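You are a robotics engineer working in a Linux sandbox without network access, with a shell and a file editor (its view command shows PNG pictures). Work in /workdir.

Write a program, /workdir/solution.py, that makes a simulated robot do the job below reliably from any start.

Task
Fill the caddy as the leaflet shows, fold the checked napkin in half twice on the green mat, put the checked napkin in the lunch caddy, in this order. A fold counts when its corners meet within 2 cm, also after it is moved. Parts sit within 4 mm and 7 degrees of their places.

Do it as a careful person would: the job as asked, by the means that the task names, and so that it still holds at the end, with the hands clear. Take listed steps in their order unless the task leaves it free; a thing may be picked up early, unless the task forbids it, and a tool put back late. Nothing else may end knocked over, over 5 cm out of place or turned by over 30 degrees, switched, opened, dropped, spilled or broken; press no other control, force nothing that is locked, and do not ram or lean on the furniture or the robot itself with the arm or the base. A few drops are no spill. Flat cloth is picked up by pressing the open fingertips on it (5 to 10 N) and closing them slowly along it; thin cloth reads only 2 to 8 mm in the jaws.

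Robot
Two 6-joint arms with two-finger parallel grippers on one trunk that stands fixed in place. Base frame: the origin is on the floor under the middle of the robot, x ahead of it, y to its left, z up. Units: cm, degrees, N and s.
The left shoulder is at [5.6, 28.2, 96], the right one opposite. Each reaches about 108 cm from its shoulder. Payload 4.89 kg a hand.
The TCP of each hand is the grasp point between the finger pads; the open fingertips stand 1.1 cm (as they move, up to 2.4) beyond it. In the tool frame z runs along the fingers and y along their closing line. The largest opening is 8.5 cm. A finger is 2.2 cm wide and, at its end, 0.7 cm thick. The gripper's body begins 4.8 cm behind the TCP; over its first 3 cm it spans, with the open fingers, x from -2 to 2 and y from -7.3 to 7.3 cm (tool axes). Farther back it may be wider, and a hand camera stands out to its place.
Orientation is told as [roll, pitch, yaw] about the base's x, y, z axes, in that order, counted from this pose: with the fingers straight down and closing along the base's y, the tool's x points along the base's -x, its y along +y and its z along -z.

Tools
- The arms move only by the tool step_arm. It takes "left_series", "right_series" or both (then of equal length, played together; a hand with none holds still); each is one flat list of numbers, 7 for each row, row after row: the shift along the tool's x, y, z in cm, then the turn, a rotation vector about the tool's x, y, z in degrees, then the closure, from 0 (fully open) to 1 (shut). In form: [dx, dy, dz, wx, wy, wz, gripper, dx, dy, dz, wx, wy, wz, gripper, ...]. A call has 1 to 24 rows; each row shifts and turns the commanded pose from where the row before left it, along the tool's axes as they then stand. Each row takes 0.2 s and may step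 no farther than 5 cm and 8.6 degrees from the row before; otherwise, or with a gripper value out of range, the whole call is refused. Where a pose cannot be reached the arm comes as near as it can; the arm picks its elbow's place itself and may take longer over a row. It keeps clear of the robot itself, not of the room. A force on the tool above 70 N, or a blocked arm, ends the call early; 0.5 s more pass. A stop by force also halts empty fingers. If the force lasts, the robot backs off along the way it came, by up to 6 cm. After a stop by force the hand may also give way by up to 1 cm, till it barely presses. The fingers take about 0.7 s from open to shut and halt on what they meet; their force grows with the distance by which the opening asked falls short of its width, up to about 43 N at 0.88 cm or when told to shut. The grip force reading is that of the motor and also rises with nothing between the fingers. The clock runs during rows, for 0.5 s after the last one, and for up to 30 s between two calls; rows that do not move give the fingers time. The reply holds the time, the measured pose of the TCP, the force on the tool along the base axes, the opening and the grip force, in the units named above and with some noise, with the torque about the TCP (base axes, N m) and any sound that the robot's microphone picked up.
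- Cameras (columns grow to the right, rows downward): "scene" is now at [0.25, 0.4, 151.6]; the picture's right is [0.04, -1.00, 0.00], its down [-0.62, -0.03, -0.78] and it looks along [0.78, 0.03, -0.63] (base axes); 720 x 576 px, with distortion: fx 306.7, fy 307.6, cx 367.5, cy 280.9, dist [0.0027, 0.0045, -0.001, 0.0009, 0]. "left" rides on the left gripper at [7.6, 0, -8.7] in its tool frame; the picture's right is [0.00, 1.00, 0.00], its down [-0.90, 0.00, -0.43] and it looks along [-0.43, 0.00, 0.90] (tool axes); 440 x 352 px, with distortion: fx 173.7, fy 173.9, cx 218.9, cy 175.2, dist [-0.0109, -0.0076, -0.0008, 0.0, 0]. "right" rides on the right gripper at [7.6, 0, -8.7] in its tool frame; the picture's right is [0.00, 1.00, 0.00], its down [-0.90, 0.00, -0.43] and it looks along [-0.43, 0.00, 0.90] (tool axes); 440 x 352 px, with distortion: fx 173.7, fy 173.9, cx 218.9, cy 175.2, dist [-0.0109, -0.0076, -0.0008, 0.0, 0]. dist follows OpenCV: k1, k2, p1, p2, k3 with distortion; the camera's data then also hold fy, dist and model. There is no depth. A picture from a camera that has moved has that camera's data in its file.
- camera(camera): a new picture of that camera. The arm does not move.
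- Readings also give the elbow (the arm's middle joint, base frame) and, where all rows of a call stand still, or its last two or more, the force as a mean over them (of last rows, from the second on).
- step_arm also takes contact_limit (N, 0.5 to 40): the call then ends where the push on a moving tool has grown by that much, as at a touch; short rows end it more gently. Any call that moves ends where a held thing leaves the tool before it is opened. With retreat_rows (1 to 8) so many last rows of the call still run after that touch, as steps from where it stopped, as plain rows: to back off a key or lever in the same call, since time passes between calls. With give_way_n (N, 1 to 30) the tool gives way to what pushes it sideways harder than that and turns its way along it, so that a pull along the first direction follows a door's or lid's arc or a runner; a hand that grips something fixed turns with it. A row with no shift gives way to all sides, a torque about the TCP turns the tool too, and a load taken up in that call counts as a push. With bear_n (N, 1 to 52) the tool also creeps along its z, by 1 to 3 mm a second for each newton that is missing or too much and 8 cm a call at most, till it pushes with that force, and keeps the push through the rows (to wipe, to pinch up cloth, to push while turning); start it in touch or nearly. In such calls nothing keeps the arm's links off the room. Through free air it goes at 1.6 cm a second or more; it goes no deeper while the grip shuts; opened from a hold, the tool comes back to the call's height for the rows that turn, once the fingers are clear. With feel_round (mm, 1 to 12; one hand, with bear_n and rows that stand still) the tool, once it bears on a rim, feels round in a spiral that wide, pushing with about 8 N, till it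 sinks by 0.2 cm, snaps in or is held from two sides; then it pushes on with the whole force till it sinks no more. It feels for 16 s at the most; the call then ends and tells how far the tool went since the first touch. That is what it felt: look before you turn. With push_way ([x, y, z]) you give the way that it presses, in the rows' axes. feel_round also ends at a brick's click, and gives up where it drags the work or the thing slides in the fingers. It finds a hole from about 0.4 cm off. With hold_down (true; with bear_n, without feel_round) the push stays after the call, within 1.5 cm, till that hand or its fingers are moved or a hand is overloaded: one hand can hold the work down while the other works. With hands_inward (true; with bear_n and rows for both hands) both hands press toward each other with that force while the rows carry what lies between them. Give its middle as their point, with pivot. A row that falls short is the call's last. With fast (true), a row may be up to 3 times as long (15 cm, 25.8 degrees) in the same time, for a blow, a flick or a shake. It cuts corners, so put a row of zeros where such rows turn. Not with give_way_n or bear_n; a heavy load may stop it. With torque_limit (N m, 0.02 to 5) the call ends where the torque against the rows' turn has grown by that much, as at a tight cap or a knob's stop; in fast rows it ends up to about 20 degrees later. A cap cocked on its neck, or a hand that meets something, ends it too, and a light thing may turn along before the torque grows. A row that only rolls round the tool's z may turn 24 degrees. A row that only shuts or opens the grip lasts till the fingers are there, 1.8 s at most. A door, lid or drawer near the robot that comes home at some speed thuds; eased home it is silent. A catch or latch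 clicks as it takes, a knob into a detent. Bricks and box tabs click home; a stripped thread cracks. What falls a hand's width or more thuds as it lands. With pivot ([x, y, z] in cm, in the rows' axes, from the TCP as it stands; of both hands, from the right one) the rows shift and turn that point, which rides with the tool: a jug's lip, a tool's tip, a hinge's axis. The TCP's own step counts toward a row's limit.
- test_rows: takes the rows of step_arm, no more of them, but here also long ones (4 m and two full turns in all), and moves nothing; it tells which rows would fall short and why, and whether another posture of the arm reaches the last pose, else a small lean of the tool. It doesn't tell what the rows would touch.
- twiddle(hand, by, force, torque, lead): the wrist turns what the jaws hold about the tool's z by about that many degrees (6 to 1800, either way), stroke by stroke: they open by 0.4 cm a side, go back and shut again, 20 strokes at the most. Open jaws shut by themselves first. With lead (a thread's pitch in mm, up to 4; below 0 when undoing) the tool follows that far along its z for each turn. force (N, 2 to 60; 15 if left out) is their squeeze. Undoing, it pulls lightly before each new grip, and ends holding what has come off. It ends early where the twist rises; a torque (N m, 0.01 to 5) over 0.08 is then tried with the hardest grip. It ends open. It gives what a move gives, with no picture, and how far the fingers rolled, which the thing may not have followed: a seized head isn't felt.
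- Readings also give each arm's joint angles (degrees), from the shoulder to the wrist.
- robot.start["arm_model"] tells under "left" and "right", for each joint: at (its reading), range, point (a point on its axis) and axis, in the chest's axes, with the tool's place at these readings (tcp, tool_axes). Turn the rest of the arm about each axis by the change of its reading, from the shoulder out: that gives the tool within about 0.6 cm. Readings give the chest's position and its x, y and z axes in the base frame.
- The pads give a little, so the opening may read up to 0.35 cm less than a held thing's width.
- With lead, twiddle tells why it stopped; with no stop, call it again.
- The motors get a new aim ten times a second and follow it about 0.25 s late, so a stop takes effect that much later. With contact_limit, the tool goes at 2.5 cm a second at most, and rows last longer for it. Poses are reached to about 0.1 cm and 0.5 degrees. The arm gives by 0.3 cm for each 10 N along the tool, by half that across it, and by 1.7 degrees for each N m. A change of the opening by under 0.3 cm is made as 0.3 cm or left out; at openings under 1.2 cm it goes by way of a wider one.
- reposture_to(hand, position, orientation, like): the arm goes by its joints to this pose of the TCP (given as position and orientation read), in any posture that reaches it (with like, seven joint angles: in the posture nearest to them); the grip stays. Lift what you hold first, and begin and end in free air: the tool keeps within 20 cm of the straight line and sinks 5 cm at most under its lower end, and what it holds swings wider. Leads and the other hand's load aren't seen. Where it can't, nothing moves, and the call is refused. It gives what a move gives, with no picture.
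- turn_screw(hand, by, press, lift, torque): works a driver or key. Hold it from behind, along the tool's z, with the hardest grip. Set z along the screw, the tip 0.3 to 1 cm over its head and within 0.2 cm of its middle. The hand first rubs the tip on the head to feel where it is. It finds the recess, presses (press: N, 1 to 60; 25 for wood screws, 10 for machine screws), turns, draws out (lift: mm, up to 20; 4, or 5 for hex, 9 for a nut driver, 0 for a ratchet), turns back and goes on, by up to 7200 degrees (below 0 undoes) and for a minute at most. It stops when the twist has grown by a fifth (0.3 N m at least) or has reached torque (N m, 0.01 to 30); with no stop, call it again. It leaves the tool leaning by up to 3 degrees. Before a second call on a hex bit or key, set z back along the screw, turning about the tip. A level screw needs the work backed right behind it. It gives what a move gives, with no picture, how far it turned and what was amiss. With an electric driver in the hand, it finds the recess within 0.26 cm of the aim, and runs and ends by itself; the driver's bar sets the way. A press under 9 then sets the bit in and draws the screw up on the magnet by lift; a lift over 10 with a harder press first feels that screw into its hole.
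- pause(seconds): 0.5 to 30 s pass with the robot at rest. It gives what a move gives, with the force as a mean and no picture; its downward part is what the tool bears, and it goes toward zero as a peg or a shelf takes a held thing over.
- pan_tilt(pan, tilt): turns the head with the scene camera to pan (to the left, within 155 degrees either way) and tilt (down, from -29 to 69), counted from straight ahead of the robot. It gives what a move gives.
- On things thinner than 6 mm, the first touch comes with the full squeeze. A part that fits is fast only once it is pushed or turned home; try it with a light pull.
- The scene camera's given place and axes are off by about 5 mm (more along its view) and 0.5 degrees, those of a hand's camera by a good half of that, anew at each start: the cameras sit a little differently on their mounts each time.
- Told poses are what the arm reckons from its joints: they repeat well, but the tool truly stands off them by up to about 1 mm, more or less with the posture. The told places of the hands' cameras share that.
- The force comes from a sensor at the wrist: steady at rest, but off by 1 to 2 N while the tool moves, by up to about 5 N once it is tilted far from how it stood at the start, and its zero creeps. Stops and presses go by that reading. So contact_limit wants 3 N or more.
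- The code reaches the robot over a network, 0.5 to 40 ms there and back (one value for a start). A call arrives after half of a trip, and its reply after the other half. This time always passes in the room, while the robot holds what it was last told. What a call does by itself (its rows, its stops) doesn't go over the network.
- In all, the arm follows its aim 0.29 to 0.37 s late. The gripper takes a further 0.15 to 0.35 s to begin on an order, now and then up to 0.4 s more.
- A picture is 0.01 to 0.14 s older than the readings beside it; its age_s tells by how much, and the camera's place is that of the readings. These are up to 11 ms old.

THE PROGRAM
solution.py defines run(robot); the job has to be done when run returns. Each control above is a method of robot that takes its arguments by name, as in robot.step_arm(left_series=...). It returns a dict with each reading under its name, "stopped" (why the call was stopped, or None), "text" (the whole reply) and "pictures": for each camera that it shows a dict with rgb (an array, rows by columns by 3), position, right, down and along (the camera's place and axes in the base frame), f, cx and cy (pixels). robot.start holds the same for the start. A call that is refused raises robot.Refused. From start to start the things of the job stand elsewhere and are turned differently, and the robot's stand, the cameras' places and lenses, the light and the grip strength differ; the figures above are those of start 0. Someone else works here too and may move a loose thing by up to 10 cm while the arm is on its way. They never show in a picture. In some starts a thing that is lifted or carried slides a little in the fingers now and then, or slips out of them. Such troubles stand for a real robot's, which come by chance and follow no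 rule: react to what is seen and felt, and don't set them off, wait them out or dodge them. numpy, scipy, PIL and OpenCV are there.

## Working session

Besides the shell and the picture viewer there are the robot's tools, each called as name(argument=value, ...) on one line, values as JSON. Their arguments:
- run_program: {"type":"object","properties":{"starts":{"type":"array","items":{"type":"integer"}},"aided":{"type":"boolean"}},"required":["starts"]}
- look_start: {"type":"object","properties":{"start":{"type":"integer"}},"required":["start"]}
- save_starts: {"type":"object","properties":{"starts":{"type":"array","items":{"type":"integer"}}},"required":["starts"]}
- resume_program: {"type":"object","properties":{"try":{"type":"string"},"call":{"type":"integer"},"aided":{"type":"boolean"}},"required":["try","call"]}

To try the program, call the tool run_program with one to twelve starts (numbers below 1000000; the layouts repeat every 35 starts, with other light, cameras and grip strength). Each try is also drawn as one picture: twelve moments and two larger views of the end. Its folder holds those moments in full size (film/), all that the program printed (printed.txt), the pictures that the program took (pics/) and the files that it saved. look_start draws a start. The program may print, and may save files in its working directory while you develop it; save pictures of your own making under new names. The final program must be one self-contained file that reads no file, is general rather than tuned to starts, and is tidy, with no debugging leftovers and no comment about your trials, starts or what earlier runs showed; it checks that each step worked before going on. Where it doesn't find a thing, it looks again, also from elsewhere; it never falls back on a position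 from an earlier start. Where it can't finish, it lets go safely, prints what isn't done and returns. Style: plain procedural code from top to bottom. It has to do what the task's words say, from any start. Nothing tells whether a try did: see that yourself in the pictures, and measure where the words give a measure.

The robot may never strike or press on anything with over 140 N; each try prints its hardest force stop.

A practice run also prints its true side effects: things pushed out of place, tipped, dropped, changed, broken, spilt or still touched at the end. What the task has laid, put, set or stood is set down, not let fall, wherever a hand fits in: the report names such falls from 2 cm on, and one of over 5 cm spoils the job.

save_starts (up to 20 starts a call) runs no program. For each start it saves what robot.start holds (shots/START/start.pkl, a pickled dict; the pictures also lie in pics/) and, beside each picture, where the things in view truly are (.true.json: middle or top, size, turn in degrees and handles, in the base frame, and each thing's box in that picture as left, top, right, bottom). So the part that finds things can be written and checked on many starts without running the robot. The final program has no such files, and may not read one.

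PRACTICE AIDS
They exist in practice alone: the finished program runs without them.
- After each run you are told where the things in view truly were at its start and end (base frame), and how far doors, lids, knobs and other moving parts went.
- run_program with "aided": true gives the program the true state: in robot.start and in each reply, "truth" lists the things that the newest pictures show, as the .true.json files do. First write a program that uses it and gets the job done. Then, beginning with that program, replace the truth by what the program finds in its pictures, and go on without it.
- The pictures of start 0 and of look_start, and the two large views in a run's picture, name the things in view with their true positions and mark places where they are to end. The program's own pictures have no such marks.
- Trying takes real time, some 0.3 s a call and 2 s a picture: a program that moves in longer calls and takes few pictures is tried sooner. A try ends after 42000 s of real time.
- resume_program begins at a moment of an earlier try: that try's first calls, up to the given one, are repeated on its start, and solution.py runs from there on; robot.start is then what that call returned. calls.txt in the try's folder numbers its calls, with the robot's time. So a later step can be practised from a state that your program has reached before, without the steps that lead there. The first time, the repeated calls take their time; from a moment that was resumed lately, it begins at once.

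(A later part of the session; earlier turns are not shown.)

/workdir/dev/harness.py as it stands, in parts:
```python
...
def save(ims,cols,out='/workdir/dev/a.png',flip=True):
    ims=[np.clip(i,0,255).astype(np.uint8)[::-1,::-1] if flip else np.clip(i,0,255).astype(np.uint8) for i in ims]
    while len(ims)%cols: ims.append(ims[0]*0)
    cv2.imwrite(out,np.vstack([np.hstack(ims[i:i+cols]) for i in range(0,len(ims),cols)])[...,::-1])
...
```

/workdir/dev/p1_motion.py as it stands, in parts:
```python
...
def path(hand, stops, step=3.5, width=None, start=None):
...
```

```bash
cd /workdir && cmp solution.py runs/062_start2054/solution.py && cmp solution.py runs/061_start2031/solution.py && echo "file = the one that ran" && python - <<'EOF'
import numpy as np, itertools
C={2031:[[66.8,-5.5,74.6],[67.2,-6.2,74.7],[66.6,-5.5,74.7],[67.3,-5.2,74.6]],
2032:[[66.5,-6.0,74.7],[66.8,-6.1,74.7],[66.9,-4.9,74.6],[66.4,-5.6,74.6]],
2033:[[67.2,-10.6,74.6],[67.6,-11.4,74.7],[67.7,-10.5,74.9],[67.2,-10.3,74.6]],
2034:[[72.0,-6.0,74.6],[72.0,-5.5,74.6],[71.8,-5.0,74.9],[72.2,-5.3,74.6]],
2035:[[66.9,-10.6,74.8],[67.0,-10.7,75.0],[66.9,-10.4,75.0],[67.0,-10.3,74.6]],
2036:[[66.9,-0.9,74.7],[66.8,-0.9,75.1],[67.0,-0.3,75.0],[66.7,-0.6,74.6]],
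2037:[[66.4,-10.7,74.6],[67.3,-11.0,74.8],[67.3,-10.4,74.9],[66.5,-10.4,74.6]],
2038:[[71.8,-10.4,74.8],[72.2,-10.8,75.3],[72.4,-10.1,75.1],[72.0,-10.2,74.6]],
2039:[[67.1,-6.2,74.9],[66.5,-5.8,74.9],[66.9,-5.0,75.7],[67.0,-5.5,74.6]],
2040:[[72.0,-10.6,74.7],[71.6,-10.9,75.1],[71.5,-10.6,75.1],[71.7,-10.4,74.6]],
2041:[[66.6,-15.3,74.6],[66.9,-15.6,74.8],[67.2,-14.8,75.3],[66.7,-15.1,74.6]],
2042:[[67.3,-15.6,74.6],[67.5,-15.8,74.8],[67.7,-15.3,74.8],[67.4,-15.4,74.6]],
2043:[[66.9,-6.0,74.7],[67.0,-6.9,75.0],[67.0,-5.9,74.9],[66.9,-5.4,74.6]],
2044:[[67.2,-16.0,74.7],[67.1,-15.9,75.0],[67.3,-15.1,75.2],[67.2,-15.8,74.6]],
2045:[[66.9,-6.1,74.6],[67.0,-6.0,74.9],[67.6,-5.1,74.8],[67.1,-5.6,74.6]],
2046:[[66.9,-5.7,74.7],[67.5,-6.1,74.8],[67.6,-5.2,75.1],[66.9,-5.2,74.6]],
2047:[[67.2,-5.5,74.6],[67.1,-5.6,74.7],[67.3,-5.1,74.8],[67.5,-5.2,74.6]],
2048:[[67.5,3.8,75.0],[67.1,4.2,75.2],[68.2,5.5,75.2],[68.2,4.4,74.6]],
2049:[[67.3,-5.6,74.7],[67.2,-5.7,75.1],[66.8,-5.5,75.2],[67.3,-5.4,74.6]],
2050:[[66.7,-5.7,74.6],[67.1,-6.0,75.1],[67.4,-5.4,75.2],[66.8,-5.5,74.6]],
2051:[[67.1,-5.8,74.7],[67.6,-5.9,74.7],[67.5,-5.3,74.8],[67.1,-5.3,74.6]],
2052:[[67.6,-0.6,75.2],[67.4,-1.2,75.2],[67.0,0.1,75.3],[67.3,-0.1,75.2]],
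2053:[[68.0,-5.8,75.2],[67.9,-5.2,75.2],[67.7,-4.8,75.3],[68.2,-5.4,75.1]],
2054:[[72.5,-10.5,74.6],[72.6,-10.6,74.7],[72.4,-10.3,74.7],[72.6,-10.3,74.6]]}
print({s:round(float(max(np.linalg.norm(np.subtract(a,b)) for a,b in itertools.combinations(c,2))),2) for s,c in C.items()})
EOF
for r in runs/062_start20*; do echo "$r pauses: $(grep pause $r/calls.txt | awk '{printf "%s(%ss) ",$1,$2}')"; done
python - <<'EOF'
import glob,os
from PIL import Image, ImageDraw
W,H=440,352
rows=[]
for d in sorted(glob.glob('/workdir/runs/062_start*')):
    calls=[l.split() for l in open(d+'/calls.txt') if l.split() and l.split()[0].isdigit()]
    cams=[int(c[0]) for c in calls if c[3].startswith('camera')]
    pics=sorted(f for f in glob.glob(d+'/pics/*.png') if not os.path.basename(f).startswith('000'))
    for p in [int(c[0]) for c in calls if c[3].startswith('pause')]:
        k=sum(c<p for c in cams)
        print(d[-4:],p,'moves between last picture and pause:',p-cams[k-1]-1)
        rows.append([(d[-4:],cams[i],pics[i]) for i in (k-1,k)])
im=Image.new('RGB',(W*4,H*((len(rows)+1)//2)))
for r,row in enumerate(rows):
    for c,(s,n,f) in enumerate(row):
        p=Image.open(f).convert('RGB'); ImageDraw.Draw(p).text((4,4),f'{s} call {n}',fill=(255,255,0)); im.paste(p,((c+2*(r%2))*W,r//2*H))
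im.save('/workdir/dev/retries062.png')
EOF
```

```text
file = the one that ran
{2031: 1.01, 2032: 1.21, 2033: 1.17, 2034: 1.06, 2035: 0.57, 2036: 0.68, 2037: 1.02, 2038: 0.94, 2039: 1.46, 2040: 0.71, 2041: 1.05, 2042: 0.54, 2043: 1.56, 2044: 1.03, 2045: 1.24, 2046: 1.1, 2047: 0.57, 2048: 1.85, 2049: 0.79, 2050: 0.97, 2051: 0.79, 2052: 1.36, 2053: 1.05, 2054: 0.36}
runs/062_start2043 pauses: 71(128.6s) 
runs/062_start2044 pauses: 
runs/062_start2045 pauses: 
runs/062_start2046 pauses: 
runs/062_start2047 pauses: 56(104.0s) 
runs/062_start2048 pauses: 39(70.3s) 
runs/062_start2049 pauses: 
runs/062_start2050 pauses: 
runs/062_start2051 pauses: 
runs/062_start2052 pauses: 
runs/062_start2053 pauses: 
runs/062_start2054 pauses: 
2043 71 moves between last picture and pause: 0
2047 56 moves between last picture and pause: 0
2048 39 moves between last picture and pause: 0
```

View /workdir/dev/retries062.png

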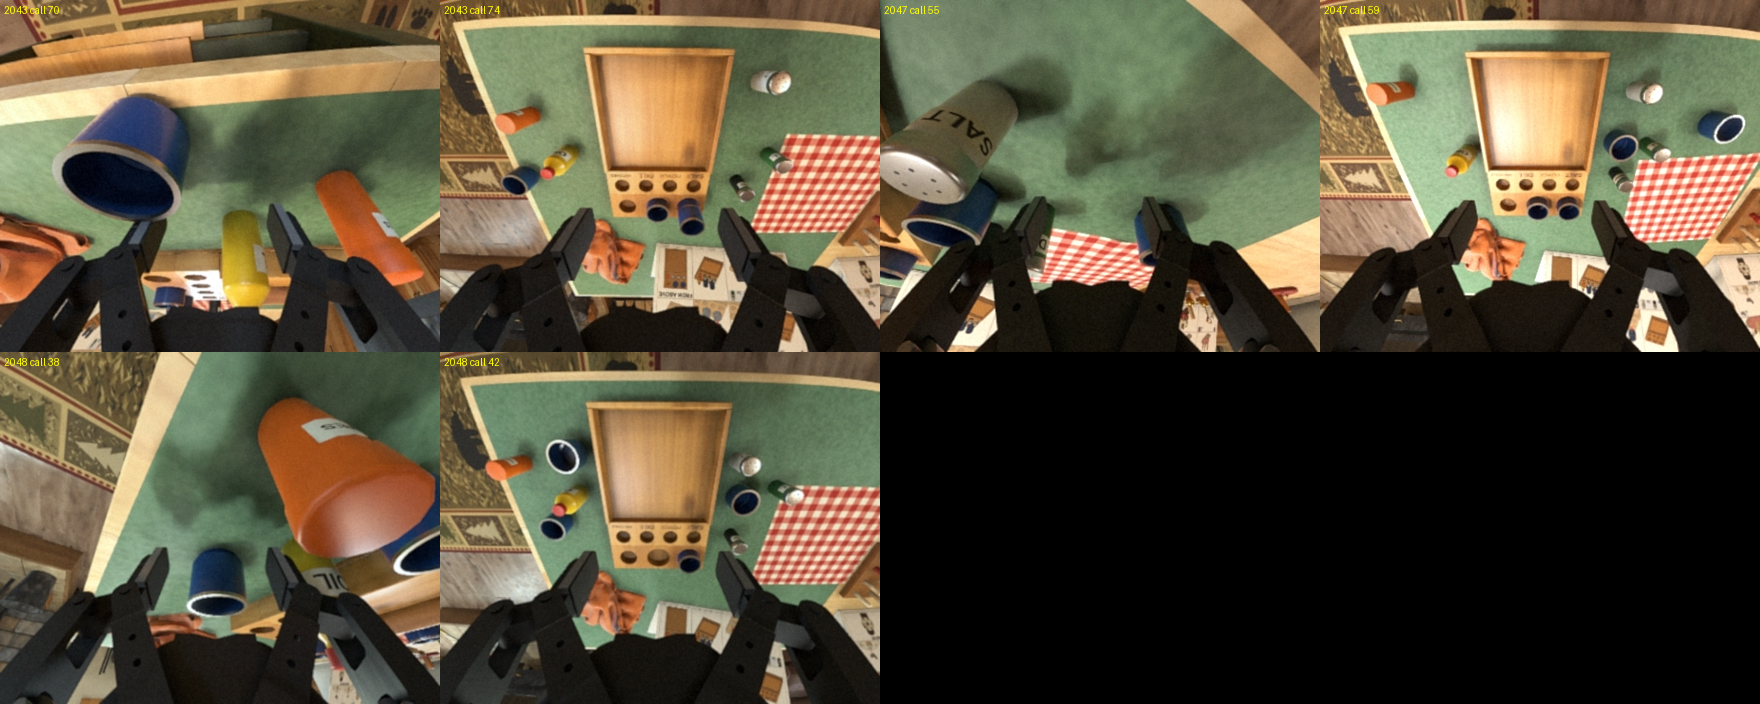

